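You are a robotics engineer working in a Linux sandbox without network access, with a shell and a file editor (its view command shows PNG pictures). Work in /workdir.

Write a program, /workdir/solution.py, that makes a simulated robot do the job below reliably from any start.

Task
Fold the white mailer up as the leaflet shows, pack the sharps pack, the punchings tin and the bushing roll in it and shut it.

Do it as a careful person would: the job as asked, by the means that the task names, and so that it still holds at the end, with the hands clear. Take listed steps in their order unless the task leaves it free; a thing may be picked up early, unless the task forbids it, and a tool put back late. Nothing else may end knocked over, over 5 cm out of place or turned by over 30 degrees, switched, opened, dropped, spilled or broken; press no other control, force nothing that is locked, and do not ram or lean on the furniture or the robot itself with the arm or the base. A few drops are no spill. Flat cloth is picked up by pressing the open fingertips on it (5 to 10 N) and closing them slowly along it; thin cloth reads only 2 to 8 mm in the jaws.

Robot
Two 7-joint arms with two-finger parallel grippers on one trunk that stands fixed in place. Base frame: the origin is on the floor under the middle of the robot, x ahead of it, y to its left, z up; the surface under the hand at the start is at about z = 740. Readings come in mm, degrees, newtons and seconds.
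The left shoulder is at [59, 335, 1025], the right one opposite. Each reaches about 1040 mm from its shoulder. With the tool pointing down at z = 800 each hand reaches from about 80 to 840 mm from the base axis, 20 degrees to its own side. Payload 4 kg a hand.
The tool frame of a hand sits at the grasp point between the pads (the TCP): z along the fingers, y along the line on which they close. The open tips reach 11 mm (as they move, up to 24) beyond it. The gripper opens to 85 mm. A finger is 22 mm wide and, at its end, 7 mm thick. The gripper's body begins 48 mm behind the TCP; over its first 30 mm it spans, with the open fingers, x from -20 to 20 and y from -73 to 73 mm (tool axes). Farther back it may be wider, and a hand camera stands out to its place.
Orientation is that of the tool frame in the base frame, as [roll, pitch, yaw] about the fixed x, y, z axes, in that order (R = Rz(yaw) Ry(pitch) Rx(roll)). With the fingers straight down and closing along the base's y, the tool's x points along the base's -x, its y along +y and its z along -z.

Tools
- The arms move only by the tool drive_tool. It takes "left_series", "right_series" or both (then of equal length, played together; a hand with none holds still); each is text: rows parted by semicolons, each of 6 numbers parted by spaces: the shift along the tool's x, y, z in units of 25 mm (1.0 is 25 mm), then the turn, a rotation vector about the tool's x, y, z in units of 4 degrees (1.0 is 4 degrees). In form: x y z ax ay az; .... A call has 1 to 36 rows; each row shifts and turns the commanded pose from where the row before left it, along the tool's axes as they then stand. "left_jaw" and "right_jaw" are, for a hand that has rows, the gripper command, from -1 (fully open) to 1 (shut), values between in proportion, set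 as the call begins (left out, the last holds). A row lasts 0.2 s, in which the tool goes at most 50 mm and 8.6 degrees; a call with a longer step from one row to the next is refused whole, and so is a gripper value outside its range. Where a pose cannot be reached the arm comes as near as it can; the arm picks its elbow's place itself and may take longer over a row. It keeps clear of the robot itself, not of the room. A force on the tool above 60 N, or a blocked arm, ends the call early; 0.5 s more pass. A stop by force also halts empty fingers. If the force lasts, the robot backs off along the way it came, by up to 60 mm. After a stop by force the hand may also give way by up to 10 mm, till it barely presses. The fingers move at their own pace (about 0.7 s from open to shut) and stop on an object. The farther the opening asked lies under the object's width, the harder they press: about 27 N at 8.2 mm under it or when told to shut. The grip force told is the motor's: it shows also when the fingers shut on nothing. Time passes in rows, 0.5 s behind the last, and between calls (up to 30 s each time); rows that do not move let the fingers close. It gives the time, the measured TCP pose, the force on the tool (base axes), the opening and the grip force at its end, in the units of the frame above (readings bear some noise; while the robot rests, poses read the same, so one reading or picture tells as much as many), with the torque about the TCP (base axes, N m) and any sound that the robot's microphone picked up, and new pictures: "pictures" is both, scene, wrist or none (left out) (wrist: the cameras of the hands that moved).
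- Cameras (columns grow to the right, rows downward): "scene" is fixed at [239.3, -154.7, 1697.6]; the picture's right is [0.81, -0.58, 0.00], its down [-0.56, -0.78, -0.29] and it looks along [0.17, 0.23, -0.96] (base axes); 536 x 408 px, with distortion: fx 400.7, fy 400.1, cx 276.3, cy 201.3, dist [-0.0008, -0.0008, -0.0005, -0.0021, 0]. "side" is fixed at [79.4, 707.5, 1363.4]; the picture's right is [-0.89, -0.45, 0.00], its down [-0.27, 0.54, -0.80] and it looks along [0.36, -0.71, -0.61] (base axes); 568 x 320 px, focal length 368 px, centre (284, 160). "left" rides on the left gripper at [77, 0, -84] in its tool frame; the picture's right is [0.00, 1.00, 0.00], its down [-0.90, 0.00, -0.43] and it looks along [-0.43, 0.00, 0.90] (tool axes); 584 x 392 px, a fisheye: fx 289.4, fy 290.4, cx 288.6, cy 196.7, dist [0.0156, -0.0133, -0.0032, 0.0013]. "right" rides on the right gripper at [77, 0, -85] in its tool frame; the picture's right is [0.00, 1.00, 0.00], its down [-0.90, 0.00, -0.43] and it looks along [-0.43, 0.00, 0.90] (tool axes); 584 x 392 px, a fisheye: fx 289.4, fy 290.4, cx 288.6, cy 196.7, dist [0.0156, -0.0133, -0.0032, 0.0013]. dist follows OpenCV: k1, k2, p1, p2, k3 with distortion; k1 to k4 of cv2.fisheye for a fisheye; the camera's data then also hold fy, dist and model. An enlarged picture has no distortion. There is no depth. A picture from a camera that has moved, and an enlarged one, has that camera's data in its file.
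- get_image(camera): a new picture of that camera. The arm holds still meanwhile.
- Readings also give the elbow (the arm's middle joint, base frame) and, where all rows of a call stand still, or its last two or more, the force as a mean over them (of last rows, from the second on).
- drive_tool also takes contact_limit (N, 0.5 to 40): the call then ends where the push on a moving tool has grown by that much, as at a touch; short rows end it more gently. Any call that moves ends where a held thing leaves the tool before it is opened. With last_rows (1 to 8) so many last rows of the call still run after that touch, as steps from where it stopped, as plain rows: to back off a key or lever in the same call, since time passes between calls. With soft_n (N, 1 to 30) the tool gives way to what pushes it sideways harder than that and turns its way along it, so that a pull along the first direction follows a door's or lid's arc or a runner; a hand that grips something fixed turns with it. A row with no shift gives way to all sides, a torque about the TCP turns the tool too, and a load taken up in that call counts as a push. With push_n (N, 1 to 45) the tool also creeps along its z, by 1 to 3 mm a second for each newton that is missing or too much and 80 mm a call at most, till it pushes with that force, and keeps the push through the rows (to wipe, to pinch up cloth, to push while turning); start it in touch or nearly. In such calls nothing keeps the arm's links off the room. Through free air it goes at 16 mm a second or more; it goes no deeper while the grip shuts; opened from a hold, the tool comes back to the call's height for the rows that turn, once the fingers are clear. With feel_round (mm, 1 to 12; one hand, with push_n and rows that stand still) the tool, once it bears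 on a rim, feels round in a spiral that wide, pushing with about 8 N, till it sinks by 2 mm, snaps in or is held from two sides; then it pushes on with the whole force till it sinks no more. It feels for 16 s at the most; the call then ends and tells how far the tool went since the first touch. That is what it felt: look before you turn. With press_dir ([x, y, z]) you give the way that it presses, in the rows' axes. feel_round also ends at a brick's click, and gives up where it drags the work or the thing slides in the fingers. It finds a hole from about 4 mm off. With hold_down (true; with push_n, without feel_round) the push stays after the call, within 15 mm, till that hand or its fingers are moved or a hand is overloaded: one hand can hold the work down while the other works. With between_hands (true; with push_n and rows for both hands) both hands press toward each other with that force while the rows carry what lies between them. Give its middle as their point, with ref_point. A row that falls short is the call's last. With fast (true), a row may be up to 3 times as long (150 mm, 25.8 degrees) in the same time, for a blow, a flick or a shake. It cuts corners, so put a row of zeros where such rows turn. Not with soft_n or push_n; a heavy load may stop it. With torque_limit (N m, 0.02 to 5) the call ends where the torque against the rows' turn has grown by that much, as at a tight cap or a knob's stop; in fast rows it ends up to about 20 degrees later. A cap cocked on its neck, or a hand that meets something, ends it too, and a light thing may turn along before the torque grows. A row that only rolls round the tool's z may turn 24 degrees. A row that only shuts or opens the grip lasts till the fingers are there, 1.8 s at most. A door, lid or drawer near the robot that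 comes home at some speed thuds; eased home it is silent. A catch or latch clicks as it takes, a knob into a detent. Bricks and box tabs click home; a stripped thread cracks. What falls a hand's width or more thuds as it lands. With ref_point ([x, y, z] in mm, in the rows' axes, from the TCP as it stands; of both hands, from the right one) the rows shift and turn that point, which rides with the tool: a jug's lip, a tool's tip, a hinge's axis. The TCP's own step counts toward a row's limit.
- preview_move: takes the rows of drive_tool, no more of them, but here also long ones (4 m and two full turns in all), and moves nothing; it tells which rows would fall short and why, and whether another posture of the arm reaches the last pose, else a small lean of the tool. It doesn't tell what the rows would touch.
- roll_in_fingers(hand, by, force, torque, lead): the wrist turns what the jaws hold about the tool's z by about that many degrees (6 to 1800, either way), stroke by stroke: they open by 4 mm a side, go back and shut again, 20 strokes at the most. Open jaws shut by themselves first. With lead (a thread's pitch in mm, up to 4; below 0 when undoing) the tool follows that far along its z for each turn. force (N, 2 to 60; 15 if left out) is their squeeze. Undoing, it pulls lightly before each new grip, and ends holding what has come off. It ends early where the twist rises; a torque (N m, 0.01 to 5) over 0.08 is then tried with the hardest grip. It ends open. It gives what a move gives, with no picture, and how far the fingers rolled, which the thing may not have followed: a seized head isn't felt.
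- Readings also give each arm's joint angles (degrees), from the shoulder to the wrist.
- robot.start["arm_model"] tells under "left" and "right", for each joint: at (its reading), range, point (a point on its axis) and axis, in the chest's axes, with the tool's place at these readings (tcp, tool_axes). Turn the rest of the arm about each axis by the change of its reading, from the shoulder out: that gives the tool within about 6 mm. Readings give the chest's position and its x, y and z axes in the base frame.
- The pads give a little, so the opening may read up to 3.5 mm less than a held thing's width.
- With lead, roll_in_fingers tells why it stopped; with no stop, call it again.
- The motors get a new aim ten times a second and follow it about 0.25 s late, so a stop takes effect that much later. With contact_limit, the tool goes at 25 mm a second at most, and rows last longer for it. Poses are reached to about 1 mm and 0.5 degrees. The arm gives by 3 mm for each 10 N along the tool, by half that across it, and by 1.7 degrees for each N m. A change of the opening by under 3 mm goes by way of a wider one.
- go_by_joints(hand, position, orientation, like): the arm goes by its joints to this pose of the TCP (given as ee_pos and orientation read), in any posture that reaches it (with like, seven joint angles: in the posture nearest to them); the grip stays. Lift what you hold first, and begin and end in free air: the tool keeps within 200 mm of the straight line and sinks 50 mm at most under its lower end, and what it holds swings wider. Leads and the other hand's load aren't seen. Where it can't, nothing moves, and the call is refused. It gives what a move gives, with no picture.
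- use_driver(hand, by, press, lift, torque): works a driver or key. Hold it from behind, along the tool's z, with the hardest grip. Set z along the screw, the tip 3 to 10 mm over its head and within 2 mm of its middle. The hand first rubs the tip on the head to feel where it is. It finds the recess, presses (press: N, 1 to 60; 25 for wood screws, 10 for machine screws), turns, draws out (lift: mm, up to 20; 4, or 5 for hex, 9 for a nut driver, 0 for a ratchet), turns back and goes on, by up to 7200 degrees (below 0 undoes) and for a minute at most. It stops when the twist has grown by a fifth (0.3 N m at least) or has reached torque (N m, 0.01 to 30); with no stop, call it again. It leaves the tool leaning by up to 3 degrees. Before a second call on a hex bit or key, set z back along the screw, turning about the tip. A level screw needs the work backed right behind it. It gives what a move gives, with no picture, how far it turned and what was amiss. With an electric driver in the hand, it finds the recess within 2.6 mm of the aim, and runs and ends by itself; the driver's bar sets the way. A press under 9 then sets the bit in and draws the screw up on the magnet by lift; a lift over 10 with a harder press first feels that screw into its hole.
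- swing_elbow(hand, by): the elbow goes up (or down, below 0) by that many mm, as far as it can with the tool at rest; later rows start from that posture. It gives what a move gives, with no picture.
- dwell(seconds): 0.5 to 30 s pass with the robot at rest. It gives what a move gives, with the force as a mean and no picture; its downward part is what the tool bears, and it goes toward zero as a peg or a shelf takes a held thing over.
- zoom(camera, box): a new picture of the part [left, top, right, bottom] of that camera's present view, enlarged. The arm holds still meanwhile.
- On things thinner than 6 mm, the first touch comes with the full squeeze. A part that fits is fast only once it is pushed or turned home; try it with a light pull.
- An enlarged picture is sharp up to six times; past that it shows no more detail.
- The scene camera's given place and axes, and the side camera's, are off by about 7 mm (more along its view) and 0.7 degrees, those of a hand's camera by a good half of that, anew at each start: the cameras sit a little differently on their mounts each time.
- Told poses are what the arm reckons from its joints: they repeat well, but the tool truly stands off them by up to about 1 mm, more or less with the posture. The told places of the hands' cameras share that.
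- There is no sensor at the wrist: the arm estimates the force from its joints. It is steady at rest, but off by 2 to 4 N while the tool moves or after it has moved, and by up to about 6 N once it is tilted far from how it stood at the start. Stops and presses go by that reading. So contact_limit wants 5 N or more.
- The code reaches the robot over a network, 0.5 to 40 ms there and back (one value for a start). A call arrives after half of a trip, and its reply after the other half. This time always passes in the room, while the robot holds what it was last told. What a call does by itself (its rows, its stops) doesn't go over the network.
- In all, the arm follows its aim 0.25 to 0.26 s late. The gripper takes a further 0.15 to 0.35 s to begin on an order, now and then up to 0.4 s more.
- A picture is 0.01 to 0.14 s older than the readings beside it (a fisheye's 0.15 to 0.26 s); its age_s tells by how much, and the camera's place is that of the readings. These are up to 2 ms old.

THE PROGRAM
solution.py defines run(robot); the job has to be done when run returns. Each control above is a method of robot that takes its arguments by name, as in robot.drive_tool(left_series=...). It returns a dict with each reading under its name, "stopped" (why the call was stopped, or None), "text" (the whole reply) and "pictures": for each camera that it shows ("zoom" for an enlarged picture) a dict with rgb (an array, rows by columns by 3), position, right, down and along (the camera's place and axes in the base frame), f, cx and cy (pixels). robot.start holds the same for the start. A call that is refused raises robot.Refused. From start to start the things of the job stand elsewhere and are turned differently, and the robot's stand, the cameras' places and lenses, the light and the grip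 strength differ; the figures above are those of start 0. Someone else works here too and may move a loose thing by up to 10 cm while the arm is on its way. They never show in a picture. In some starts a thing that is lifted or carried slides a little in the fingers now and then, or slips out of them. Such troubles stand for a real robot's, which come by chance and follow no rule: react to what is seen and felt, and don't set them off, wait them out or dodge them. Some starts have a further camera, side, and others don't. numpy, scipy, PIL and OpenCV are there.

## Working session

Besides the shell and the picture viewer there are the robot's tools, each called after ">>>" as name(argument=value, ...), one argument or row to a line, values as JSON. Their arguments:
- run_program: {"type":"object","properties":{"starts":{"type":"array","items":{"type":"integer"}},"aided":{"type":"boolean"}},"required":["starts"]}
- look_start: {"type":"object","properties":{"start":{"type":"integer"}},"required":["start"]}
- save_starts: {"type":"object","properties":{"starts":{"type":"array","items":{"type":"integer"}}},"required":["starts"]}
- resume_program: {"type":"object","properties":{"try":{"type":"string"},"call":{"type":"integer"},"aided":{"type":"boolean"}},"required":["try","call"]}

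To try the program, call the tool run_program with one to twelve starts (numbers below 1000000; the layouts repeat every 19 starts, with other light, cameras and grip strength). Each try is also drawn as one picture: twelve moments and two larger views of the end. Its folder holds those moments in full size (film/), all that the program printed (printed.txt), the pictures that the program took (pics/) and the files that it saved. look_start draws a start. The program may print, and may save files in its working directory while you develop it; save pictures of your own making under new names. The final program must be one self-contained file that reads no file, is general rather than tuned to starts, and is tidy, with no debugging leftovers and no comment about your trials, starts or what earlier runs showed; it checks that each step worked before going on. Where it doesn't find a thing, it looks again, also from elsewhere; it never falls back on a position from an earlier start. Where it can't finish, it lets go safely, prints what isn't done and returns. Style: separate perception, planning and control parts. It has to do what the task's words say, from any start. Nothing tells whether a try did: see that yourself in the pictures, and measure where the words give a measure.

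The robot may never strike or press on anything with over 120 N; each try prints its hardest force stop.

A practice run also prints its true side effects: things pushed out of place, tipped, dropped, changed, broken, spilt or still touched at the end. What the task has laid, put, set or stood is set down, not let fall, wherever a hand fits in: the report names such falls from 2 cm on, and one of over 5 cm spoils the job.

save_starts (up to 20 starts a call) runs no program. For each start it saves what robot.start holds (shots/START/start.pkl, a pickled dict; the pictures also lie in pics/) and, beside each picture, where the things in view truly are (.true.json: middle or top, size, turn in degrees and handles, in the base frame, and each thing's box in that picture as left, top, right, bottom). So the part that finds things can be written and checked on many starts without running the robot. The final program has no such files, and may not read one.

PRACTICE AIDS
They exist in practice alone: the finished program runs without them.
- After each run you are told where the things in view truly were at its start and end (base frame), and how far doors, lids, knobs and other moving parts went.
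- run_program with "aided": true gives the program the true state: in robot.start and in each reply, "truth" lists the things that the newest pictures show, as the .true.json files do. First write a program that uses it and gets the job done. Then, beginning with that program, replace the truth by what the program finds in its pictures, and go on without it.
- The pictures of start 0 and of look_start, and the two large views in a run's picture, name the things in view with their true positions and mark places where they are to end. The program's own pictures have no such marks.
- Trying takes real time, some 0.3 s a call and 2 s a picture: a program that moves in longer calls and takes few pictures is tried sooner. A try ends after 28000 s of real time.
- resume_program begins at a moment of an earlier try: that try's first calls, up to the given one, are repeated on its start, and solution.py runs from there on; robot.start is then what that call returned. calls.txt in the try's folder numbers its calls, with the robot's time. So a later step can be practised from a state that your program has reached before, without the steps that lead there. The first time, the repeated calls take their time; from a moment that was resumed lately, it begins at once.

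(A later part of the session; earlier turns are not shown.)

View /workdir/runs/069_start764/film.png

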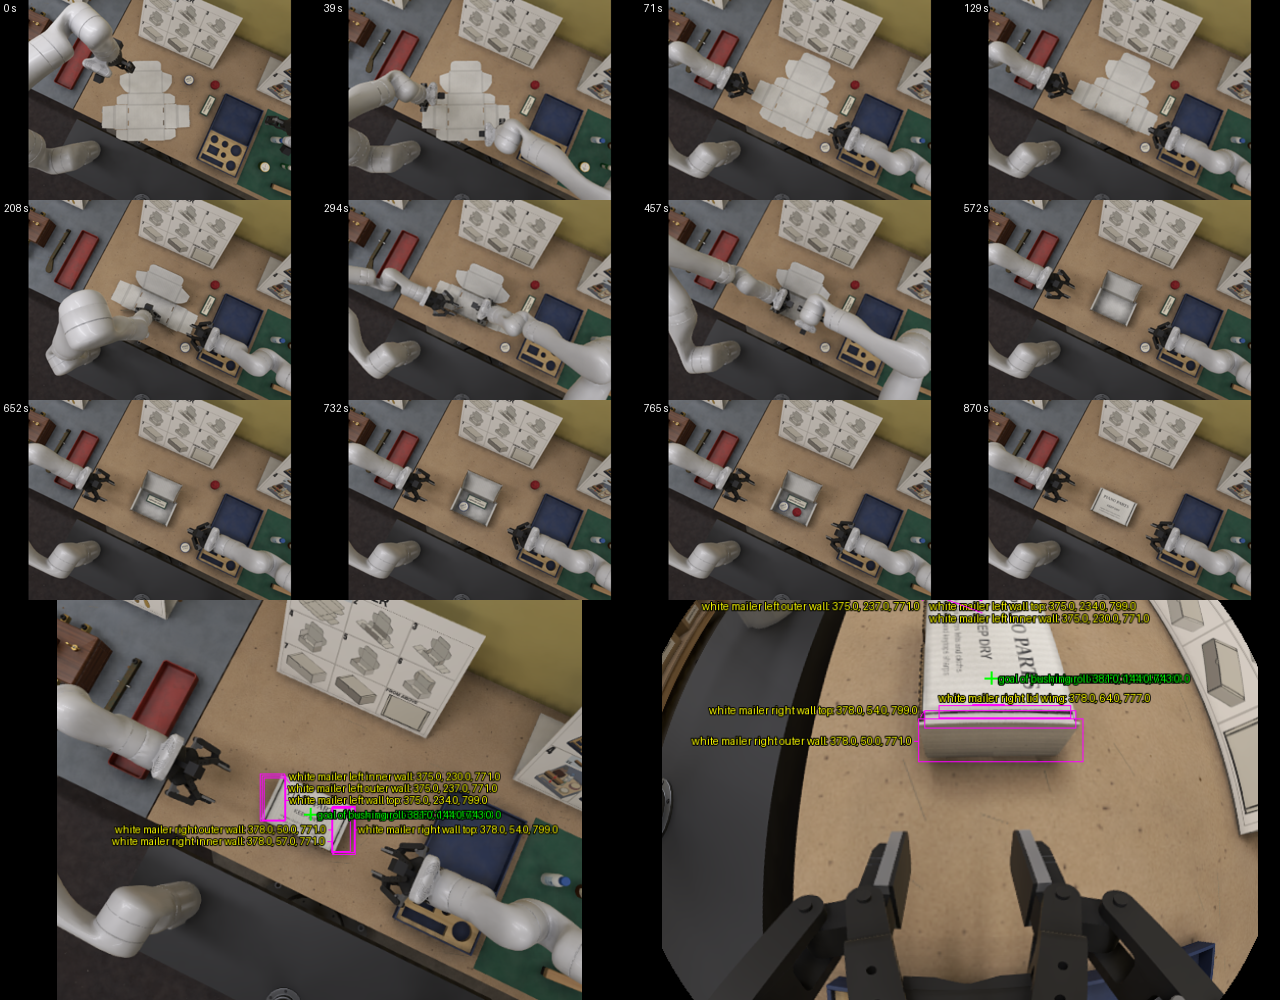

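>>> run_program(
  starts=[950,952,954,955,956,958,959,960,962,963,966,967],
)

```text
start 950: the program ran to its end; ended at 850 s after 582 calls; force stops 0; side effects: none; picture: runs/070_start950/film.png
truly, at the start (base frame, mm): white mailer middle [350.0, 153.0, 741.0], turned -103.0 degrees; sharps pack middle [571.0, -113.0, 748.0], turned -138.0 degrees; white mailer inside top [354.0, 152.0, 743.0], turned -103.0 degrees; punchings tin middle [428.0, -92.0, 749.0], turned -154.0 degrees; bushing roll middle [351.0, -126.0, 748.0], turned -115.0 degrees; white mailer left back ear middle [460.0, 247.0, 741.0], turned to 0.0 degrees (shut 90.0, open 0.0); white mailer left wall top middle [384.0, 304.0, 741.0], turned to 0.0 degrees (shut 90.0, open 0.0); white mailer left outer wall middle [377.0, 273.0, 741.0], turned to -0.0 degrees (shut 90.0, open 0.0); white mailer left inner wall middle [391.0, 335.0, 741.0], turned to 0.0 degrees (shut 90.0, open 0.0); white mailer left lid wing middle [544.0, 215.0, 741.0], turned to 0.0 degrees (shut 90.0, open 0.0); care kit case middle [467.0, -295.0, 754.0], turned -90.0 degrees; white mailer back wall middle [436.0, 134.0, 741.0], turned to -0.0 degrees (shut 90.0, open 0.0); white mailer right lid wing middle [498.0, 14.0, 741.0], turned to 0.0 degrees (shut 90.0, open 0.0); white mailer left front ear middle [291.0, 286.0, 741.0], turned to -0.0 degrees (shut 90.0, open 0.0); white mailer lid middle [520.0, 115.0, 741.0], turned to -0.0 degrees (shut 90.0, open 0.0); white mailer right back ear middle [409.0, 21.0, 741.0], turned to 0.0 degrees (shut 90.0, open 0.0)
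truly, at the end (base frame, mm): white mailer middle [402.0, 171.0, 741.0], turned -89.0 degrees; sharps pack middle [434.0, 170.0, 751.0], turned -89.0 degrees; white mailer inside top [406.0, 171.0, 743.0], turned -89.0 degrees; punchings tin middle [385.0, 216.0, 752.0], turned -152.0 degrees; bushing roll middle [386.0, 148.0, 751.0], turned -110.0 degrees; white mailer right wall top middle [404.0, 81.0, 799.0], turned to 90.5 degrees (shut 90.0, open 0.0); white mailer left wall top middle [400.0, 261.0, 799.0], turned to 92.9 degrees (shut 90.0, open 0.0); white mailer right front ear middle [369.0, 80.0, 771.0], turned to 89.5 degrees (shut 90.0, open 0.0); white mailer right outer wall middle [404.0, 77.0, 771.0], turned to 89.5 degrees (shut 90.0, open 0.0); white mailer left outer wall middle [400.0, 264.0, 771.0], turned to 89.5 degrees (shut 90.0, open 0.0); white mailer left front ear middle [366.0, 260.0, 771.0], turned to 89.7 degrees (shut 90.0, open 0.0); white mailer right inner wall middle [404.0, 85.0, 771.0], turned to 88.8 degrees (shut 90.0, open 0.0); white mailer right lid wing middle [403.0, 91.0, 777.0], turned to 95.6 degrees (shut 90.0, open 0.0); white mailer left inner wall middle [400.0, 257.0, 771.0], turned to 86.4 degrees (shut 90.0, open 0.0); white mailer left lid wing middle [400.0, 251.0, 777.0], turned to 95.6 degrees (shut 90.0, open 0.0); white mailer right back ear middle [436.0, 81.0, 769.0], turned to 89.5 degrees (shut 90.0, open 0.0)
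truly, parts that move: white mailer left back ear turns from 90 (shut) to 0 (open) degrees: 0 at the start, -37.5 to 155.1 on the way, 89.5 at the end; white mailer left wall top turns from 90 (shut) to 0 (open) degrees: 0 at the start, -1.5 to 99.7 on the way, 92.9 at the end; white mailer left outer wall turns from 90 (shut) to 0 (open) degrees: -0 at the start, -0 to 90.4 on the way, 89.5 at the end; white mailer left inner wall turns from 90 (shut) to 0 (open) degrees: 0 at the start, 0 to 109.8 on the way, 86.4 at the end; white mailer left lid wing turns from 90 (shut) to 0 (open) degrees: 0 at the start, 0 to 164.3 on the way, 95.6 at the end; white mailer back wall turns from 90 (shut) to 0 (open) degrees: -0 at the start, -0 to 157.8 on the way, 91.3 at the end; white mailer right lid wing turns from 90 (shut) to 0 (open) degrees: 0 at the start, -0.3 to 164 on the way, 95.6 at the end; white mailer left front ear turns from 90 (shut) to 0 (open) degrees: -0 at the start, -30.1 to 156.2 on the way, 89.7 at the end
Could not pack the bushing roll: it slipped out of the fingers
The mailer is folded, packed and shut.

start 952: the program ran to its end; ended at 850 s after 581 calls; force stops 0; side effects: none; picture: runs/070_start952/film.png
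truly, at the start (base frame, mm): white mailer middle [439.0, 148.0, 741.0], turned -57.0 degrees; sharps pack middle [375.0, -113.0, 748.0], turned -76.0 degrees; white mailer inside top [442.0, 150.0, 743.0], turned -57.0 degrees; punchings tin middle [589.0, -165.0, 749.0], turned -10.0 degrees; bushing roll middle [505.0, -149.0, 748.0], turned -35.0 degrees; white mailer back wall middle [513.0, 196.0, 741.0], turned to -0.0 degrees (shut 90.0, open 0.0); white mailer right back ear middle [575.0, 98.0, 741.0], turned to 0.0 degrees (shut 90.0, open 0.0); white mailer lid middle [585.0, 243.0, 741.0], turned to -0.0 degrees (shut 90.0, open 0.0); white mailer right outer wall middle [505.0, 45.0, 741.0], turned to -0.0 degrees (shut 90.0, open 0.0); white mailer right lid wing middle [642.0, 157.0, 741.0], turned to 0.0 degrees (shut 90.0, open 0.0); white mailer right inner wall middle [540.0, -9.0, 741.0], turned to 0.0 degrees (shut 90.0, open 0.0); white mailer left back ear middle [449.0, 293.0, 741.0], turned to 0.0 degrees (shut 90.0, open 0.0); white mailer right wall top middle [523.0, 18.0, 741.0], turned to 0.0 degrees (shut 90.0, open 0.0); white mailer left lid wing middle [530.0, 330.0, 741.0], turned to 0.0 degrees (shut 90.0, open 0.0); white mailer front wall middle [365.0, 101.0, 741.0], turned to 0.0 degrees (shut 90.0, open 0.0); white mailer left outer wall middle [372.0, 251.0, 741.0], turned to -0.0 degrees (shut 90.0, open 0.0)
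truly, at the end (base frame, mm): white mailer middle [411.0, 151.0, 741.0], turned -89.0 degrees; sharps pack middle [443.0, 152.0, 751.0], turned -88.0 degrees; white mailer inside top [415.0, 151.0, 743.0], turned -89.0 degrees; punchings tin middle [392.0, 199.0, 752.0], turned 9.0 degrees; bushing roll middle [396.0, 127.0, 751.0], turned -22.0 degrees; white mailer right wall top middle [413.0, 61.0, 799.0], turned to 90.5 degrees (shut 90.0, open 0.0); white mailer left wall top middle [409.0, 241.0, 799.0], turned to 93.1 degrees (shut 90.0, open 0.0); white mailer right front ear middle [379.0, 60.0, 770.0], turned to 89.5 degrees (shut 90.0, open 0.0); white mailer right outer wall middle [413.0, 58.0, 771.0], turned to 89.5 degrees (shut 90.0, open 0.0); white mailer left outer wall middle [409.0, 245.0, 771.0], turned to 89.5 degrees (shut 90.0, open 0.0); white mailer left front ear middle [375.0, 240.0, 770.0], turned to 89.6 degrees (shut 90.0, open 0.0); white mailer right inner wall middle [413.0, 65.0, 771.0], turned to 88.8 degrees (shut 90.0, open 0.0); white mailer right lid wing middle [412.0, 72.0, 777.0], turned to 96.3 degrees (shut 90.0, open 0.0); white mailer left inner wall middle [409.0, 238.0, 771.0], turned to 86.1 degrees (shut 90.0, open 0.0); white mailer left lid wing middle [408.0, 231.0, 777.0], turned to 95.7 degrees (shut 90.0, open 0.0); white mailer right back ear middle [445.0, 62.0, 769.0], turned to 89.5 degrees (shut 90.0, open 0.0)
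truly, parts that move: white mailer back wall turns from 90 (shut) to 0 (open) degrees: -0 at the start, -0 to 158.9 on the way, 91.3 at the end; white mailer right back ear turns from 90 (shut) to 0 (open) degrees: 0 at the start, -71.8 to 157.1 on the way, 89.5 at the end; white mailer lid turns from 90 (shut) to 0 (open) degrees: -0 at the start, -66 to 89.9 on the way, 89.9 at the end; white mailer right outer wall turns from 90 (shut) to 0 (open) degrees: -0 at the start, -0 to 90.5 on the way, 89.5 at the end; white mailer right lid wing turns from 90 (shut) to 0 (open) degrees: 0 at the start, -0.5 to 165.4 on the way, 96.3 at the end; white mailer right inner wall turns from 90 (shut) to 0 (open) degrees: 0 at the start, 0 to 110.4 on the way, 88.8 at the end; white mailer left back ear turns from 90 (shut) to 0 (open) degrees: 0 at the start, -39.7 to 156.2 on the way, 89.5 at the end; white mailer right wall top turns from 90 (shut) to 0 (open) degrees: 0 at the start, -1.5 to 99.6 on the way, 90.5 at the end
The mailer is folded, packed and shut.

start 954: the program ran to its end; ended at 853 s after 576 calls; force stops 0; side effects: none; picture: runs/070_start954/film.png
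truly, at the start (base frame, mm): white mailer middle [319.0, 162.0, 741.0], turned -64.0 degrees; sharps pack middle [500.0, -91.0, 748.0], turned -3.0 degrees; white mailer inside top [323.0, 164.0, 743.0], turned -64.0 degrees; punchings tin middle [576.0, 47.0, 749.0], turned -41.0 degrees; bushing roll middle [611.0, -81.0, 748.0], turned -70.0 degrees; small cleaner bottle middle [487.0, -450.0, 786.0], turned -90.0 degrees; care kit case middle [417.0, -245.0, 754.0], turned -90.0 degrees; white mailer lid middle [476.0, 239.0, 741.0], turned to -0.0 degrees (shut 90.0, open 0.0); polish bottle middle [497.0, -540.0, 791.0], turned -90.0 degrees; white mailer left lid wing middle [431.0, 333.0, 741.0], turned to 0.0 degrees (shut 90.0, open 0.0); white mailer tuck flap middle [550.0, 276.0, 741.0], turned to -0.0 degrees (shut 90.0, open 0.0); humidity gauge middle [347.0, -450.0, 755.0], turned -90.0 degrees; white mailer back wall middle [398.0, 201.0, 741.0], turned to -0.0 degrees (shut 90.0, open 0.0); oil bottle middle [392.0, -535.0, 780.0], turned -90.0 degrees; white mailer right lid wing middle [523.0, 147.0, 741.0], turned to 0.0 degrees (shut 90.0, open 0.0); white mailer left back ear middle [346.0, 305.0, 741.0], turned to 0.0 degrees (shut 90.0, open 0.0)
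truly, at the end (base frame, mm): white mailer middle [374.0, 144.0, 741.0], turned -90.0 degrees; sharps pack middle [404.0, 145.0, 751.0], turned 91.0 degrees; white mailer inside top [378.0, 144.0, 743.0], turned -90.0 degrees; punchings tin middle [356.0, 190.0, 752.0], turned 165.0 degrees; bushing roll middle [357.0, 123.0, 751.0], turned -29.0 degrees; white mailer right wall top middle [375.0, 54.0, 800.0], turned to 88.8 degrees (shut 90.0, open 0.0); white mailer left wall top middle [373.0, 235.0, 799.0], turned to 92.7 degrees (shut 90.0, open 0.0); white mailer right front ear middle [341.0, 54.0, 770.0], turned to 89.5 degrees (shut 90.0, open 0.0); white mailer right outer wall middle [375.0, 51.0, 771.0], turned to 89.5 degrees (shut 90.0, open 0.0); white mailer left outer wall middle [373.0, 238.0, 771.0], turned to 89.5 degrees (shut 90.0, open 0.0); white mailer left front ear middle [339.0, 234.0, 770.0], turned to 89.5 degrees (shut 90.0, open 0.0); white mailer right inner wall middle [375.0, 58.0, 771.0], turned to 90.5 degrees (shut 90.0, open 0.0); white mailer right lid wing middle [374.0, 64.0, 777.0], turned to 92.9 degrees (shut 90.0, open 0.0); white mailer left inner wall middle [373.0, 231.0, 771.0], turned to 86.6 degrees (shut 90.0, open 0.0); white mailer left lid wing middle [373.0, 224.0, 777.0], turned to 96.0 degrees (shut 90.0, open 0.0); white mailer right back ear middle [407.0, 55.0, 769.0], turned to 89.5 degrees (shut 90.0, open 0.0)
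truly, parts that move: white mailer lid turns from 90 (shut) to 0 (open) degrees: -0 at the start, -65.5 to 90 on the way, 90 at the end; white mailer left lid wing turns from 90 (shut) to 0 (open) degrees: 0 at the start, 0 to 164.7 on the way, 96 at the end; white mailer tuck flap turns from 90 (shut) to 0 (open) degrees: -0 at the start, -0.2 to 109.3 on the way, 89.5 at the end; white mailer back wall turns from 90 (shut) to 0 (open) degrees: -0 at the start, -0 to 158 on the way, 91.3 at the end; white mailer right lid wing turns from 90 (shut) to 0 (open) degrees: 0 at the start, -0.5 to 159.7 on the way, 92.9 at the end; white mailer left back ear turns from 90 (shut) to 0 (open) degrees: 0 at the start, -37.7 to 156.8 on the way, 89.5 at the end; white mailer left outer wall turns from 90 (shut) to 0 (open) degrees: -0 at the start, -0 to 90.5 on the way, 89.5 at the end; white mailer right inner wall turns from 90 (shut) to 0 (open) degrees: 0 at the start, 0 to 109.9 on the way, 90.5 at the end
The mailer is folded, packed and shut.

start 955: the program ran to its end; ended at 839 s after 566 calls; force stops 0; side effects: none; picture: runs/070_start955/film.png
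truly, at the start (base frame, mm): white mailer middle [504.0, 157.0, 741.0], turned -55.0 degrees; sharps pack middle [691.0, -172.0, 748.0], turned -70.0 degrees; white mailer inside top [508.0, 159.0, 743.0], turned -55.0 degrees; punchings tin middle [474.0, -175.0, 749.0], turned -29.0 degrees; bushing roll middle [379.0, -196.0, 748.0], turned 123.0 degrees; care kit case middle [517.0, -345.0, 754.0], turned -90.0 degrees; white mailer left front ear middle [367.0, 202.0, 741.0], turned to -0.0 degrees (shut 90.0, open 0.0); white mailer front wall middle [432.0, 107.0, 741.0], turned to 0.0 degrees (shut 90.0, open 0.0); white mailer left outer wall middle [434.0, 257.0, 741.0], turned to -0.0 degrees (shut 90.0, open 0.0); white mailer left wall top middle [416.0, 284.0, 741.0], turned to 0.0 degrees (shut 90.0, open 0.0); white mailer right front ear middle [499.0, 12.0, 741.0], turned to -0.0 degrees (shut 90.0, open 0.0); white mailer left inner wall middle [398.0, 310.0, 741.0], turned to 0.0 degrees (shut 90.0, open 0.0); white mailer right inner wall middle [611.0, 3.0, 741.0], turned to 0.0 degrees (shut 90.0, open 0.0); white mailer left back ear middle [509.0, 301.0, 741.0], turned to 0.0 degrees (shut 90.0, open 0.0); white mailer back wall middle [577.0, 207.0, 741.0], turned to -0.0 degrees (shut 90.0, open 0.0); white mailer right wall top middle [593.0, 30.0, 741.0], turned to 0.0 degrees (shut 90.0, open 0.0)
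truly, at the end (base frame, mm): white mailer middle [421.0, 101.0, 741.0], turned -90.0 degrees; sharps pack middle [451.0, 100.0, 751.0], turned -89.0 degrees; white mailer inside top [425.0, 101.0, 743.0], turned -90.0 degrees; punchings tin middle [402.0, 147.0, 752.0], turned -15.0 degrees; bushing roll middle [403.0, 77.0, 751.0], turned -175.0 degrees; white mailer right wall top middle [421.0, 11.0, 799.0], turned to 93.5 degrees (shut 90.0, open 0.0); white mailer left wall top middle [420.0, 191.0, 799.0], turned to 92.6 degrees (shut 90.0, open 0.0); white mailer right front ear middle [387.0, 11.0, 770.0], turned to 89.5 degrees (shut 90.0, open 0.0); white mailer right outer wall middle [421.0, 8.0, 771.0], turned to 89.5 degrees (shut 90.0, open 0.0); white mailer left outer wall middle [420.0, 195.0, 771.0], turned to 89.5 degrees (shut 90.0, open 0.0); white mailer left front ear middle [386.0, 191.0, 770.0], turned to 89.5 degrees (shut 90.0, open 0.0); white mailer right inner wall middle [421.0, 15.0, 771.0], turned to 85.7 degrees (shut 90.0, open 0.0); white mailer right lid wing middle [424.0, 21.0, 776.0], turned to 93.4 degrees (shut 90.0, open 0.0); white mailer left inner wall middle [420.0, 188.0, 771.0], turned to 86.7 degrees (shut 90.0, open 0.0); white mailer left lid wing middle [423.0, 182.0, 776.0], turned to 93.3 degrees (shut 90.0, open 0.0); white mailer right back ear middle [455.0, 11.0, 770.0], turned to 89.5 degrees (shut 90.0, open 0.0)
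truly, parts that move: white mailer left front ear turns from 90 (shut) to 0 (open) degrees: -0 at the start, -34.6 to 157.5 on the way, 89.5 at the end; white mailer front wall turns from 90 (shut) to 0 (open) degrees: 0 at the start, 0 to 148.5 on the way, 87.2 at the end; white mailer left outer wall turns from 90 (shut) to 0 (open) degrees: -0 at the start, -0 to 90.5 on the way, 89.5 at the end; white mailer left wall top turns from 90 (shut) to 0 (open) degrees: 0 at the start, -1.5 to 99.3 on the way, 92.6 at the end; white mailer right front ear turns from 90 (shut) to 0 (open) degrees: -0 at the start, -34.6 to 158.8 on the way, 89.5 at the end; white mailer left inner wall turns from 90 (shut) to 0 (open) degrees: 0 at the start, 0 to 109.7 on the way, 86.7 at the end; white mailer right inner wall turns from 90 (shut) to 0 (open) degrees: 0 at the start, 0 to 109.7 on the way, 85.7 at the end; white mailer left back ear turns from 90 (shut) to 0 (open) degrees: 0 at the start, -30.8 to 158.2 on the way, 89.5 at the end
The mailer is folded, packed and shut.

start 956: the program ran to its end; ended at 879 s after 593 calls; force stops 0; side effects: none; picture: runs/070_start956/film.png
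truly, at the start (base frame, mm): white mailer middle [445.0, 15.0, 741.0], turned -83.0 degrees; sharps pack middle [455.0, -265.0, 748.0], turned -119.0 degrees; white mailer inside top [449.0, 15.0, 743.0], turned -83.0 degrees; punchings tin middle [337.0, -213.0, 749.0], turned -15.0 degrees; bushing roll middle [562.0, -224.0, 748.0], turned 79.0 degrees; white mailer back wall middle [533.0, 25.0, 741.0], turned to -0.0 degrees (shut 90.0, open 0.0); white mailer left outer wall middle [431.0, 137.0, 741.0], turned to -0.0 degrees (shut 90.0, open 0.0); white mailer front wall middle [358.0, 5.0, 741.0], turned to 0.0 degrees (shut 90.0, open 0.0); care kit case middle [517.0, -445.0, 754.0], turned -90.0 degrees; white mailer left back ear middle [518.0, 140.0, 741.0], turned to 0.0 degrees (shut 90.0, open 0.0); white mailer left wall top middle [428.0, 169.0, 741.0], turned to 0.0 degrees (shut 90.0, open 0.0); white mailer left front ear middle [346.0, 120.0, 741.0], turned to -0.0 degrees (shut 90.0, open 0.0); white mailer right outer wall middle [459.0, -107.0, 741.0], turned to -0.0 degrees (shut 90.0, open 0.0); white mailer left inner wall middle [424.0, 200.0, 741.0], turned to 0.0 degrees (shut 90.0, open 0.0); white mailer lid middle [619.0, 35.0, 741.0], turned to -0.0 degrees (shut 90.0, open 0.0); white mailer right back ear middle [545.0, -90.0, 741.0], turned to 0.0 degrees (shut 90.0, open 0.0)
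truly, at the end (base frame, mm): white mailer middle [419.0, 56.0, 741.0], turned -89.0 degrees; sharps pack middle [451.0, 57.0, 751.0], turned -89.0 degrees; white mailer inside top [423.0, 56.0, 743.0], turned -89.0 degrees; punchings tin middle [401.0, 102.0, 752.0], turned -4.0 degrees; bushing roll middle [404.0, 33.0, 751.0], turned 102.0 degrees; white mailer right wall top middle [421.0, -34.0, 800.0], turned to 87.9 degrees (shut 90.0, open 0.0); white mailer left wall top middle [417.0, 146.0, 799.0], turned to 91.5 degrees (shut 90.0, open 0.0); white mailer right outer wall middle [421.0, -38.0, 771.0], turned to 89.5 degrees (shut 90.0, open 0.0); white mailer left outer wall middle [417.0, 149.0, 771.0], turned to 89.5 degrees (shut 90.0, open 0.0); white mailer left front ear middle [384.0, 145.0, 769.0], turned to 89.5 degrees (shut 90.0, open 0.0); white mailer right inner wall middle [421.0, -31.0, 771.0], turned to 91.4 degrees (shut 90.0, open 0.0); white mailer right lid wing middle [422.0, -25.0, 776.0], turned to 93.4 degrees (shut 90.0, open 0.0); white mailer left inner wall middle [417.0, 142.0, 771.0], turned to 87.8 degrees (shut 90.0, open 0.0); white mailer left lid wing middle [419.0, 137.0, 776.0], turned to 93.1 degrees (shut 90.0, open 0.0); white mailer left back ear middle [450.0, 147.0, 769.0], turned to 89.5 degrees (shut 90.0, open 0.0); white mailer right back ear middle [454.0, -34.0, 769.0], turned to 89.5 degrees (shut 90.0, open 0.0)
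truly, parts that move: white mailer back wall turns from 90 (shut) to 0 (open) degrees: -0 at the start, -0 to 157.2 on the way, 89.4 at the end; white mailer left outer wall turns from 90 (shut) to 0 (open) degrees: -0 at the start, -0 to 90.5 on the way, 89.5 at the end; white mailer front wall turns from 90 (shut) to 0 (open) degrees: 0 at the start, 0 to 151.6 on the way, 89.5 at the end; white mailer left back ear turns from 90 (shut) to 0 (open) degrees: 0 at the start, -35.9 to 159.7 on the way, 89.5 at the end; white mailer left wall top turns from 90 (shut) to 0 (open) degrees: 0 at the start, -1.3 to 99.3 on the way, 91.5 at the end; white mailer left front ear turns from 90 (shut) to 0 (open) degrees: -0 at the start, -47.2 to 158.3 on the way, 89.5 at the end; white mailer right outer wall turns from 90 (shut) to 0 (open) degrees: -0 at the start, -0 to 90.5 on the way, 89.5 at the end; white mailer left inner wall turns from 90 (shut) to 0 (open) degrees: 0 at the start, 0 to 109.1 on the way, 87.8 at the end
Could not fold up the front wall: its edge slipped off the finger
The mailer is folded, packed and shut.

start 958: the program ran to its end; ended at 830 s after 584 calls; force stops 0; side effects: none; picture: runs/070_start958/film.png
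truly, at the start (base frame, mm): white mailer middle [360.0, 107.0, 741.0], turned -103.0 degrees; sharps pack middle [584.0, -197.0, 748.0], turned 155.0 degrees; white mailer inside top [364.0, 106.0, 743.0], turned -103.0 degrees; punchings tin middle [461.0, -174.0, 749.0], turned 123.0 degrees; bushing roll middle [331.0, -191.0, 748.0], turned 127.0 degrees; white mailer left back ear middle [471.0, 200.0, 741.0], turned to 0.0 degrees (shut 90.0, open 0.0); white mailer left lid wing middle [555.0, 168.0, 741.0], turned to 0.0 degrees (shut 90.0, open 0.0); white mailer back wall middle [446.0, 87.0, 741.0], turned to -0.0 degrees (shut 90.0, open 0.0); white mailer left outer wall middle [388.0, 226.0, 741.0], turned to -0.0 degrees (shut 90.0, open 0.0); white mailer lid middle [530.0, 67.0, 741.0], turned to -0.0 degrees (shut 90.0, open 0.0); white mailer left wall top middle [396.0, 258.0, 741.0], turned to 0.0 degrees (shut 90.0, open 0.0); white mailer left inner wall middle [403.0, 289.0, 741.0], turned to 0.0 degrees (shut 90.0, open 0.0); white mailer tuck flap middle [611.0, 49.0, 741.0], turned to -0.0 degrees (shut 90.0, open 0.0); white mailer left front ear middle [302.0, 240.0, 741.0], turned to -0.0 degrees (shut 90.0, open 0.0); white mailer right lid wing middle [508.0, -33.0, 741.0], turned to 0.0 degrees (shut 90.0, open 0.0); white mailer right back ear middle [419.0, -26.0, 741.0], turned to 0.0 degrees (shut 90.0, open 0.0)
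truly, at the end (base frame, mm): white mailer middle [399.0, 101.0, 741.0], turned -90.0 degrees; sharps pack middle [431.0, 101.0, 751.0], turned 91.0 degrees; white mailer inside top [403.0, 101.0, 743.0], turned -90.0 degrees; punchings tin middle [384.0, 147.0, 752.0], turned 136.0 degrees; bushing roll middle [382.0, 79.0, 751.0], turned 135.0 degrees; white mailer right wall top middle [400.0, 11.0, 799.0], turned to 93.5 degrees (shut 90.0, open 0.0); white mailer left wall top middle [398.0, 191.0, 799.0], turned to 92.4 degrees (shut 90.0, open 0.0); white mailer right front ear middle [366.0, 11.0, 770.0], turned to 89.5 degrees (shut 90.0, open 0.0); white mailer right outer wall middle [400.0, 8.0, 771.0], turned to 89.5 degrees (shut 90.0, open 0.0); white mailer left outer wall middle [398.0, 195.0, 771.0], turned to 89.5 degrees (shut 90.0, open 0.0); white mailer left front ear middle [365.0, 191.0, 770.0], turned to 89.5 degrees (shut 90.0, open 0.0); white mailer right inner wall middle [400.0, 15.0, 771.0], turned to 85.8 degrees (shut 90.0, open 0.0); white mailer right lid wing middle [399.0, 21.0, 777.0], turned to 94.1 degrees (shut 90.0, open 0.0); white mailer left inner wall middle [398.0, 188.0, 771.0], turned to 86.9 degrees (shut 90.0, open 0.0); white mailer left lid wing middle [398.0, 182.0, 777.0], turned to 93.3 degrees (shut 90.0, open 0.0); white mailer right back ear middle [432.0, 11.0, 769.0], turned to 89.5 degrees (shut 90.0, open 0.0)
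truly, parts that move: white mailer left back ear turns from 90 (shut) to 0 (open) degrees: 0 at the start, -38.2 to 157.7 on the way, 89.5 at the end; white mailer left lid wing turns from 90 (shut) to 0 (open) degrees: 0 at the start, 0 to 160.7 on the way, 93.3 at the end; white mailer back wall turns from 90 (shut) to 0 (open) degrees: -0 at the start, -0 to 158.2 on the way, 91.3 at the end; white mailer left outer wall turns from 90 (shut) to 0 (open) degrees: -0 at the start, -0 to 90.5 on the way, 89.5 at the end; white mailer lid turns from 90 (shut) to 0 (open) degrees: -0 at the start, -64.9 to 89.9 on the way, 89.9 at the end; white mailer left wall top turns from 90 (shut) to 0 (open) degrees: 0 at the start, -1.4 to 99.8 on the way, 92.4 at the end; white mailer left inner wall turns from 90 (shut) to 0 (open) degrees: 0 at the start, 0 to 109.2 on the way, 86.9 at the end; white mailer tuck flap turns from 90 (shut) to 0 (open) degrees: -0 at the start, -0.6 to 106.2 on the way, 89.7 at the end
The mailer is folded, packed and shut.

start 959: the program ran to its end; ended at 860 s after 589 calls; force stops 0; side effects: none; picture: runs/070_start959/film.png
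truly, at the start (base frame, mm): white mailer middle [474.0, 165.0, 741.0], turned 17.0 degrees; sharps pack middle [455.0, -66.0, 748.0], turned 65.0 degrees; white mailer inside top [473.0, 169.0, 743.0], turned 17.0 degrees; punchings tin middle [327.0, -44.0, 749.0], turned -98.0 degrees; bushing roll middle [355.0, -129.0, 748.0], turned 38.0 degrees; care kit case middle [467.0, -295.0, 754.0], turned -90.0 degrees; white mailer back wall middle [448.0, 249.0, 741.0], turned to -0.0 degrees (shut 90.0, open 0.0); white mailer left outer wall middle [357.0, 129.0, 741.0], turned to -0.0 degrees (shut 90.0, open 0.0); white mailer left back ear middle [338.0, 214.0, 741.0], turned to 0.0 degrees (shut 90.0, open 0.0); white mailer left wall top middle [326.0, 119.0, 741.0], turned to 0.0 degrees (shut 90.0, open 0.0); white mailer front wall middle [500.0, 81.0, 741.0], turned to 0.0 degrees (shut 90.0, open 0.0); white mailer left front ear middle [389.0, 48.0, 741.0], turned to -0.0 degrees (shut 90.0, open 0.0); white mailer left inner wall middle [296.0, 110.0, 741.0], turned to 0.0 degrees (shut 90.0, open 0.0); white mailer lid middle [423.0, 332.0, 741.0], turned to -0.0 degrees (shut 90.0, open 0.0); white mailer left lid wing middle [324.0, 302.0, 741.0], turned to 0.0 degrees (shut 90.0, open 0.0); white mailer right back ear middle [560.0, 282.0, 741.0], turned to 0.0 degrees (shut 90.0, open 0.0)
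truly, at the end (base frame, mm): white mailer middle [406.0, 171.0, 741.0], turned -89.0 degrees; sharps pack middle [438.0, 171.0, 751.0], turned 91.0 degrees; white mailer inside top [410.0, 171.0, 743.0], turned -89.0 degrees; punchings tin middle [387.0, 218.0, 752.0], turned -110.0 degrees; bushing roll middle [390.0, 149.0, 751.0], turned 39.0 degrees; white mailer right wall top middle [407.0, 81.0, 799.0], turned to 93.3 degrees (shut 90.0, open 0.0); white mailer left wall top middle [404.0, 262.0, 799.0], turned to 91.9 degrees (shut 90.0, open 0.0); white mailer right front ear middle [374.0, 81.0, 770.0], turned to 89.5 degrees (shut 90.0, open 0.0); white mailer right outer wall middle [408.0, 78.0, 771.0], turned to 89.5 degrees (shut 90.0, open 0.0); white mailer left outer wall middle [404.0, 265.0, 771.0], turned to 89.5 degrees (shut 90.0, open 0.0); white mailer left front ear middle [371.0, 261.0, 770.0], turned to 89.5 degrees (shut 90.0, open 0.0); white mailer right inner wall middle [407.0, 85.0, 771.0], turned to 86.0 degrees (shut 90.0, open 0.0); white mailer right lid wing middle [409.0, 91.0, 777.0], turned to 93.5 degrees (shut 90.0, open 0.0); white mailer left inner wall middle [404.0, 258.0, 771.0], turned to 87.4 degrees (shut 90.0, open 0.0); white mailer left lid wing middle [406.0, 252.0, 777.0], turned to 93.7 degrees (shut 90.0, open 0.0); white mailer right back ear middle [441.0, 82.0, 770.0], turned to 89.5 degrees (shut 90.0, open 0.0)
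truly, parts that move: white mailer back wall turns from 90 (shut) to 0 (open) degrees: -0 at the start, -0 to 158.1 on the way, 89.3 at the end; white mailer left outer wall turns from 90 (shut) to 0 (open) degrees: -0 at the start, -0 to 90.5 on the way, 89.5 at the end; white mailer left back ear turns from 90 (shut) to 0 (open) degrees: 0 at the start, -38.1 to 158.9 on the way, 89.5 at the end; white mailer left wall top turns from 90 (shut) to 0 (open) degrees: 0 at the start, -1.4 to 99.6 on the way, 91.9 at the end; white mailer front wall turns from 90 (shut) to 0 (open) degrees: 0 at the start, 0 to 149.2 on the way, 88 at the end; white mailer left front ear turns from 90 (shut) to 0 (open) degrees: -0 at the start, -37.8 to 158.9 on the way, 89.5 at the end; white mailer left inner wall turns from 90 (shut) to 0 (open) degrees: 0 at the start, 0 to 110.3 on the way, 87.4 at the end; white mailer lid turns from 90 (shut) to 0 (open) degrees: -0 at the start, -65.2 to 92 on the way, 92 at the end
The mailer is folded, packed and shut.

start 960: the program ran to its end; ended at 881 s after 596 calls; force stops 0; side effects: none; picture: runs/070_start960/film.png
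truly, at the start (base frame, mm): white mailer middle [482.0, 26.0, 741.0], turned -81.0 degrees; sharps pack middle [668.0, -239.0, 748.0], turned -158.0 degrees; white mailer inside top [486.0, 27.0, 743.0], turned -81.0 degrees; punchings tin middle [369.0, -191.0, 749.0], turned 174.0 degrees; bushing roll middle [652.0, -148.0, 748.0], turned 136.0 degrees; care kit case middle [517.0, -395.0, 754.0], turned -90.0 degrees; white mailer left back ear middle [550.0, 154.0, 741.0], turned to 0.0 degrees (shut 90.0, open 0.0); white mailer left wall top middle [459.0, 179.0, 741.0], turned to 0.0 degrees (shut 90.0, open 0.0); white mailer left outer wall middle [464.0, 147.0, 741.0], turned to -0.0 degrees (shut 90.0, open 0.0); white mailer left inner wall middle [454.0, 211.0, 741.0], turned to 0.0 degrees (shut 90.0, open 0.0); white mailer left lid wing middle [640.0, 156.0, 741.0], turned to 0.0 degrees (shut 90.0, open 0.0); white mailer back wall middle [570.0, 40.0, 741.0], turned to -0.0 degrees (shut 90.0, open 0.0); white mailer left front ear middle [379.0, 128.0, 741.0], turned to -0.0 degrees (shut 90.0, open 0.0); white mailer right inner wall middle [511.0, -158.0, 741.0], turned to 0.0 degrees (shut 90.0, open 0.0); white mailer lid middle [655.0, 53.0, 741.0], turned to -0.0 degrees (shut 90.0, open 0.0); white mailer front wall middle [396.0, 13.0, 741.0], turned to 0.0 degrees (shut 90.0, open 0.0)
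truly, at the end (base frame, mm): white mailer middle [425.0, 103.0, 741.0], turned -91.0 degrees; sharps pack middle [456.0, 102.0, 751.0], turned -91.0 degrees; white mailer inside top [429.0, 103.0, 743.0], turned -91.0 degrees; punchings tin middle [409.0, 156.0, 752.0], turned -177.0 degrees; bushing roll middle [408.0, 81.0, 751.0], turned 152.0 degrees; white mailer right wall top middle [424.0, 13.0, 800.0], turned to 88.9 degrees (shut 90.0, open 0.0); white mailer left wall top middle [426.0, 194.0, 799.0], turned to 93.9 degrees (shut 90.0, open 0.0); white mailer right outer wall middle [424.0, 10.0, 771.0], turned to 89.5 degrees (shut 90.0, open 0.0); white mailer right front ear middle [390.0, 14.0, 770.0], turned to 89.5 degrees (shut 90.0, open 0.0); white mailer right inner wall middle [424.0, 17.0, 771.0], turned to 90.4 degrees (shut 90.0, open 0.0); white mailer right lid wing middle [424.0, 23.0, 776.0], turned to 94.5 degrees (shut 90.0, open 0.0); white mailer left front ear middle [393.0, 194.0, 770.0], turned to 89.5 degrees (shut 90.0, open 0.0); white mailer left outer wall middle [426.0, 197.0, 771.0], turned to 89.5 degrees (shut 90.0, open 0.0); white mailer right back ear middle [456.0, 13.0, 769.0], turned to 89.5 degrees (shut 90.0, open 0.0); white mailer left inner wall middle [426.0, 190.0, 771.0], turned to 85.4 degrees (shut 90.0, open 0.0); white mailer left lid wing middle [426.0, 184.0, 776.0], turned to 94.4 degrees (shut 90.0, open 0.0)
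truly, parts that move: white mailer left back ear turns from 90 (shut) to 0 (open) degrees: 0 at the start, -39.2 to 156.2 on the way, 89.5 at the end; white mailer left wall top turns from 90 (shut) to 0 (open) degrees: 0 at the start, -1.5 to 99.7 on the way, 93.9 at the end; white mailer left outer wall turns from 90 (shut) to 0 (open) degrees: -0 at the start, -0 to 90.5 on the way, 89.5 at the end; white mailer left inner wall turns from 90 (shut) to 0 (open) degrees: 0 at the start, 0 to 110 on the way, 85.4 at the end; white mailer left lid wing turns from 90 (shut) to 0 (open) degrees: 0 at the start, 0 to 164.4 on the way, 94.4 at the end; white mailer back wall turns from 90 (shut) to 0 (open) degrees: -0 at the start, -0 to 158.7 on the way, 91.3 at the end; white mailer left front ear turns from 90 (shut) to 0 (open) degrees: -0 at the start, -49.6 to 156.3 on the way, 89.5 at the end; white mailer right inner wall turns from 90 (shut) to 0 (open) degrees: 0 at the start, 0 to 108.6 on the way, 90.4 at the end
Could not shut the lid: it did not stay down
The mailer is folded, packed and shut.

start 962: the program ran to its end; ended at 843 s after 587 calls; force stops 0; side effects: none; picture: runs/070_start962/film.png
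truly, at the start (base frame, mm): white mailer middle [359.0, 120.0, 741.0], turned -109.0 degrees; sharps pack middle [478.0, -191.0, 748.0], turned -65.0 degrees; white mailer inside top [363.0, 119.0, 743.0], turned -109.0 degrees; punchings tin middle [273.0, -175.0, 749.0], turned -165.0 degrees; bushing roll middle [564.0, -161.0, 748.0], turned -14.0 degrees; white mailer left lid wing middle [559.0, 161.0, 741.0], turned to 0.0 degrees (shut 90.0, open 0.0); white mailer left back ear middle [478.0, 202.0, 741.0], turned to 0.0 degrees (shut 90.0, open 0.0); white mailer lid middle [524.0, 64.0, 741.0], turned to -0.0 degrees (shut 90.0, open 0.0); white mailer back wall middle [443.0, 92.0, 741.0], turned to -0.0 degrees (shut 90.0, open 0.0); white mailer tuck flap middle [603.0, 37.0, 741.0], turned to -0.0 degrees (shut 90.0, open 0.0); white mailer left outer wall middle [398.0, 236.0, 741.0], turned to -0.0 degrees (shut 90.0, open 0.0); care kit case middle [417.0, -395.0, 754.0], turned -90.0 degrees; white mailer left wall top middle [409.0, 267.0, 741.0], turned to 0.0 degrees (shut 90.0, open 0.0); leaflet middle [777.0, 83.0, 873.0], turned -88.0 degrees; white mailer left inner wall middle [419.0, 297.0, 741.0], turned to 0.0 degrees (shut 90.0, open 0.0); white mailer right lid wing middle [492.0, -34.0, 741.0], turned to 0.0 degrees (shut 90.0, open 0.0)
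truly, at the end (base frame, mm): white mailer middle [379.0, 99.0, 741.0], turned -90.0 degrees; sharps pack middle [411.0, 97.0, 751.0], turned -90.0 degrees; white mailer inside top [383.0, 99.0, 743.0], turned -90.0 degrees; punchings tin middle [363.0, 146.0, 752.0], turned -135.0 degrees; bushing roll middle [364.0, 77.0, 751.0], turned 1.0 degrees; white mailer right wall top middle [379.0, 9.0, 799.0], turned to 90.5 degrees (shut 90.0, open 0.0); white mailer left wall top middle [380.0, 190.0, 799.0], turned to 92.8 degrees (shut 90.0, open 0.0); white mailer right outer wall middle [379.0, 6.0, 771.0], turned to 89.5 degrees (shut 90.0, open 0.0); white mailer right front ear middle [345.0, 10.0, 770.0], turned to 89.5 degrees (shut 90.0, open 0.0); white mailer left front ear middle [347.0, 190.0, 770.0], turned to 89.5 degrees (shut 90.0, open 0.0); white mailer left outer wall middle [380.0, 193.0, 771.0], turned to 89.5 degrees (shut 90.0, open 0.0); white mailer right inner wall middle [379.0, 13.0, 771.0], turned to 88.8 degrees (shut 90.0, open 0.0); white mailer right lid wing middle [378.0, 19.0, 777.0], turned to 94.7 degrees (shut 90.0, open 0.0); white mailer left inner wall middle [380.0, 186.0, 771.0], turned to 86.5 degrees (shut 90.0, open 0.0); white mailer left lid wing middle [380.0, 180.0, 777.0], turned to 93.7 degrees (shut 90.0, open 0.0); white mailer right back ear middle [411.0, 9.0, 769.0], turned to 89.5 degrees (shut 90.0, open 0.0)
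truly, parts that move: white mailer left lid wing turns from 90 (shut) to 0 (open) degrees: 0 at the start, 0 to 161.1 on the way, 93.7 at the end; white mailer left back ear turns from 90 (shut) to 0 (open) degrees: 0 at the start, -39.9 to 158.1 on the way, 89.5 at the end; white mailer lid turns from 90 (shut) to 0 (open) degrees: -0 at the start, -66.2 to 90.3 on the way, 90.3 at the end; white mailer back wall turns from 90 (shut) to 0 (open) degrees: -0 at the start, -0 to 159 on the way, 91.3 at the end; white mailer tuck flap turns from 90 (shut) to 0 (open) degrees: -0 at the start, -0 to 112.7 on the way, 89.3 at the end; white mailer left outer wall turns from 90 (shut) to 0 (open) degrees: -0 at the start, -0 to 90.5 on the way, 89.5 at the end; white mailer left wall top turns from 90 (shut) to 0 (open) degrees: 0 at the start, -0.2 to 99.6 on the way, 92.8 at the end; white mailer left inner wall turns from 90 (shut) to 0 (open) degrees: 0 at the start, 0 to 108.8 on the way, 86.5 at the end
The mailer is folded, packed and shut.

start 963: the program ran to its end; ended at 938 s after 660 calls; force stops 0; side effects: none; picture: runs/070_start963/film.png
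truly, at the start (base frame, mm): white mailer middle [357.0, 107.0, 741.0], turned -68.0 degrees; sharps pack middle [684.0, -154.0, 748.0], turned 5.0 degrees; white mailer inside top [361.0, 109.0, 743.0], turned -68.0 degrees; punchings tin middle [594.0, 7.0, 749.0], turned 41.0 degrees; bushing roll middle [368.0, -157.0, 748.0], turned -112.0 degrees; white mailer left lid wing middle [482.0, 269.0, 741.0], turned to 0.0 degrees (shut 90.0, open 0.0); white mailer lid middle [519.0, 172.0, 741.0], turned to -0.0 degrees (shut 90.0, open 0.0); care kit case middle [467.0, -345.0, 754.0], turned -90.0 degrees; white mailer left back ear middle [395.0, 247.0, 741.0], turned to 0.0 degrees (shut 90.0, open 0.0); white mailer back wall middle [439.0, 140.0, 741.0], turned to -0.0 degrees (shut 90.0, open 0.0); white mailer tuck flap middle [596.0, 203.0, 741.0], turned to -0.0 degrees (shut 90.0, open 0.0); white mailer right lid wing middle [559.0, 77.0, 741.0], turned to 0.0 degrees (shut 90.0, open 0.0); white mailer left outer wall middle [312.0, 221.0, 741.0], turned to -0.0 degrees (shut 90.0, open 0.0); white mailer right inner wall middle [427.0, -66.0, 741.0], turned to 0.0 degrees (shut 90.0, open 0.0); white mailer left wall top middle [300.0, 251.0, 741.0], turned to 0.0 degrees (shut 90.0, open 0.0); white mailer right back ear middle [481.0, 32.0, 741.0], turned to 0.0 degrees (shut 90.0, open 0.0)
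truly, at the end (base frame, mm): white mailer middle [399.0, 108.0, 741.0], turned -90.0 degrees; sharps pack middle [431.0, 107.0, 751.0], turned 90.0 degrees; white mailer inside top [403.0, 108.0, 743.0], turned -90.0 degrees; punchings tin middle [383.0, 153.0, 752.0], turned -81.0 degrees; white mailer right wall top middle [399.0, 18.0, 800.0], turned to 88.8 degrees (shut 90.0, open 0.0); white mailer left wall top middle [399.0, 198.0, 799.0], turned to 93.2 degrees (shut 90.0, open 0.0); white mailer right outer wall middle [399.0, 14.0, 771.0], turned to 89.5 degrees (shut 90.0, open 0.0); white mailer right front ear middle [366.0, 18.0, 770.0], turned to 89.5 degrees (shut 90.0, open 0.0); white mailer left outer wall middle [399.0, 201.0, 771.0], turned to 89.5 degrees (shut 90.0, open 0.0); white mailer left front ear middle [366.0, 198.0, 770.0], turned to 89.5 degrees (shut 90.0, open 0.0); white mailer right inner wall middle [399.0, 21.0, 771.0], turned to 90.5 degrees (shut 90.0, open 0.0); white mailer right lid wing middle [401.0, 27.0, 777.0], turned to 93.6 degrees (shut 90.0, open 0.0); white mailer left inner wall middle [399.0, 194.0, 771.0], turned to 86.1 degrees (shut 90.0, open 0.0); white mailer left lid wing middle [401.0, 188.0, 777.0], turned to 95.0 degrees (shut 90.0, open 0.0); white mailer right back ear middle [432.0, 18.0, 770.0], turned to 89.5 degrees (shut 90.0, open 0.0); white mailer left back ear middle [432.0, 198.0, 770.0], turned to 89.5 degrees (shut 90.0, open 0.0)
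truly, parts that move: white mailer left lid wing turns from 90 (shut) to 0 (open) degrees: 0 at the start, 0 to 161.7 on the way, 95 at the end; white mailer lid turns from 90 (shut) to 0 (open) degrees: -0 at the start, -65.2 to 91.7 on the way, 91.6 at the end; white mailer left back ear turns from 90 (shut) to 0 (open) degrees: 0 at the start, -37.3 to 157.2 on the way, 89.5 at the end; white mailer back wall turns from 90 (shut) to 0 (open) degrees: -0 at the start, -0 to 157.8 on the way, 89.2 at the end; white mailer tuck flap turns from 90 (shut) to 0 (open) degrees: -0 at the start, -0.1 to 108.1 on the way, 87.7 at the end; white mailer right lid wing turns from 90 (shut) to 0 (open) degrees: 0 at the start, -0.4 to 160.8 on the way, 93.6 at the end; white mailer left outer wall turns from 90 (shut) to 0 (open) degrees: -0 at the start, -0 to 90.5 on the way, 89.5 at the end; white mailer right inner wall turns from 90 (shut) to 0 (open) degrees: 0 at the start, 0 to 109.9 on the way, 90.5 at the end
Could not pack the sharps pack: it slipped out of the fingers
Could not pack the sharps pack: it slipped out of the fingers
Could not shut the lid: it did not stay down
The mailer is folded, packed and shut.

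start 966: the program ran to its end; ended at 831 s after 576 calls; force stops 0; side effects: none; picture: runs/070_start966/film.png
truly, at the start (base frame, mm): white mailer middle [417.0, 6.0, 741.0], turned -89.0 degrees; sharps pack middle [529.0, -246.0, 748.0], turned 19.0 degrees; white mailer inside top [421.0, 6.0, 743.0], turned -89.0 degrees; punchings tin middle [417.0, -279.0, 749.0], turned 54.0 degrees; bushing roll middle [653.0, -235.0, 748.0], turned 136.0 degrees; white mailer left back ear middle [502.0, 123.0, 741.0], turned to 0.0 degrees (shut 90.0, open 0.0); white mailer left lid wing middle [591.0, 112.0, 741.0], turned to 0.0 degrees (shut 90.0, open 0.0); white mailer back wall middle [505.0, 7.0, 741.0], turned to -0.0 degrees (shut 90.0, open 0.0); white mailer lid middle [592.0, 9.0, 741.0], turned to -0.0 degrees (shut 90.0, open 0.0); white mailer left outer wall middle [415.0, 128.0, 741.0], turned to -0.0 degrees (shut 90.0, open 0.0); white mailer left wall top middle [415.0, 161.0, 741.0], turned to 0.0 degrees (shut 90.0, open 0.0); white mailer tuck flap middle [674.0, 10.0, 741.0], turned to -0.0 degrees (shut 90.0, open 0.0); white mailer left inner wall middle [414.0, 193.0, 741.0], turned to 0.0 degrees (shut 90.0, open 0.0); white mailer right lid wing middle [595.0, -95.0, 741.0], turned to 0.0 degrees (shut 90.0, open 0.0); white mailer right back ear middle [506.0, -109.0, 741.0], turned to 0.0 degrees (shut 90.0, open 0.0); white mailer left front ear middle [329.0, 120.0, 741.0], turned to -0.0 degrees (shut 90.0, open 0.0)
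truly, at the end (base frame, mm): white mailer middle [421.0, 54.0, 741.0], turned -90.0 degrees; sharps pack middle [455.0, 52.0, 751.0], turned 90.0 degrees; white mailer inside top [425.0, 54.0, 743.0], turned -90.0 degrees; punchings tin middle [404.0, 101.0, 752.0], turned 81.0 degrees; white mailer right wall top middle [421.0, -36.0, 799.0], turned to 90.9 degrees (shut 90.0, open 0.0); white mailer left wall top middle [422.0, 144.0, 799.0], turned to 92.0 degrees (shut 90.0, open 0.0); white mailer right front ear middle [387.0, -36.0, 771.0], turned to 89.5 degrees (shut 90.0, open 0.0); white mailer right outer wall middle [421.0, -39.0, 771.0], turned to 89.5 degrees (shut 90.0, open 0.0); white mailer left front ear middle [387.0, 144.0, 771.0], turned to 89.6 degrees (shut 90.0, open 0.0); white mailer left outer wall middle [422.0, 148.0, 771.0], turned to 89.5 degrees (shut 90.0, open 0.0); white mailer right inner wall middle [421.0, -32.0, 771.0], turned to 88.4 degrees (shut 90.0, open 0.0); white mailer right lid wing middle [422.0, -26.0, 777.0], turned to 93.6 degrees (shut 90.0, open 0.0); white mailer left inner wall middle [422.0, 141.0, 771.0], turned to 87.3 degrees (shut 90.0, open 0.0); white mailer left lid wing middle [422.0, 135.0, 777.0], turned to 93.0 degrees (shut 90.0, open 0.0); white mailer right back ear middle [454.0, -36.0, 769.0], turned to 89.5 degrees (shut 90.0, open 0.0); white mailer left back ear middle [454.0, 144.0, 769.0], turned to 89.5 degrees (shut 90.0, open 0.0)
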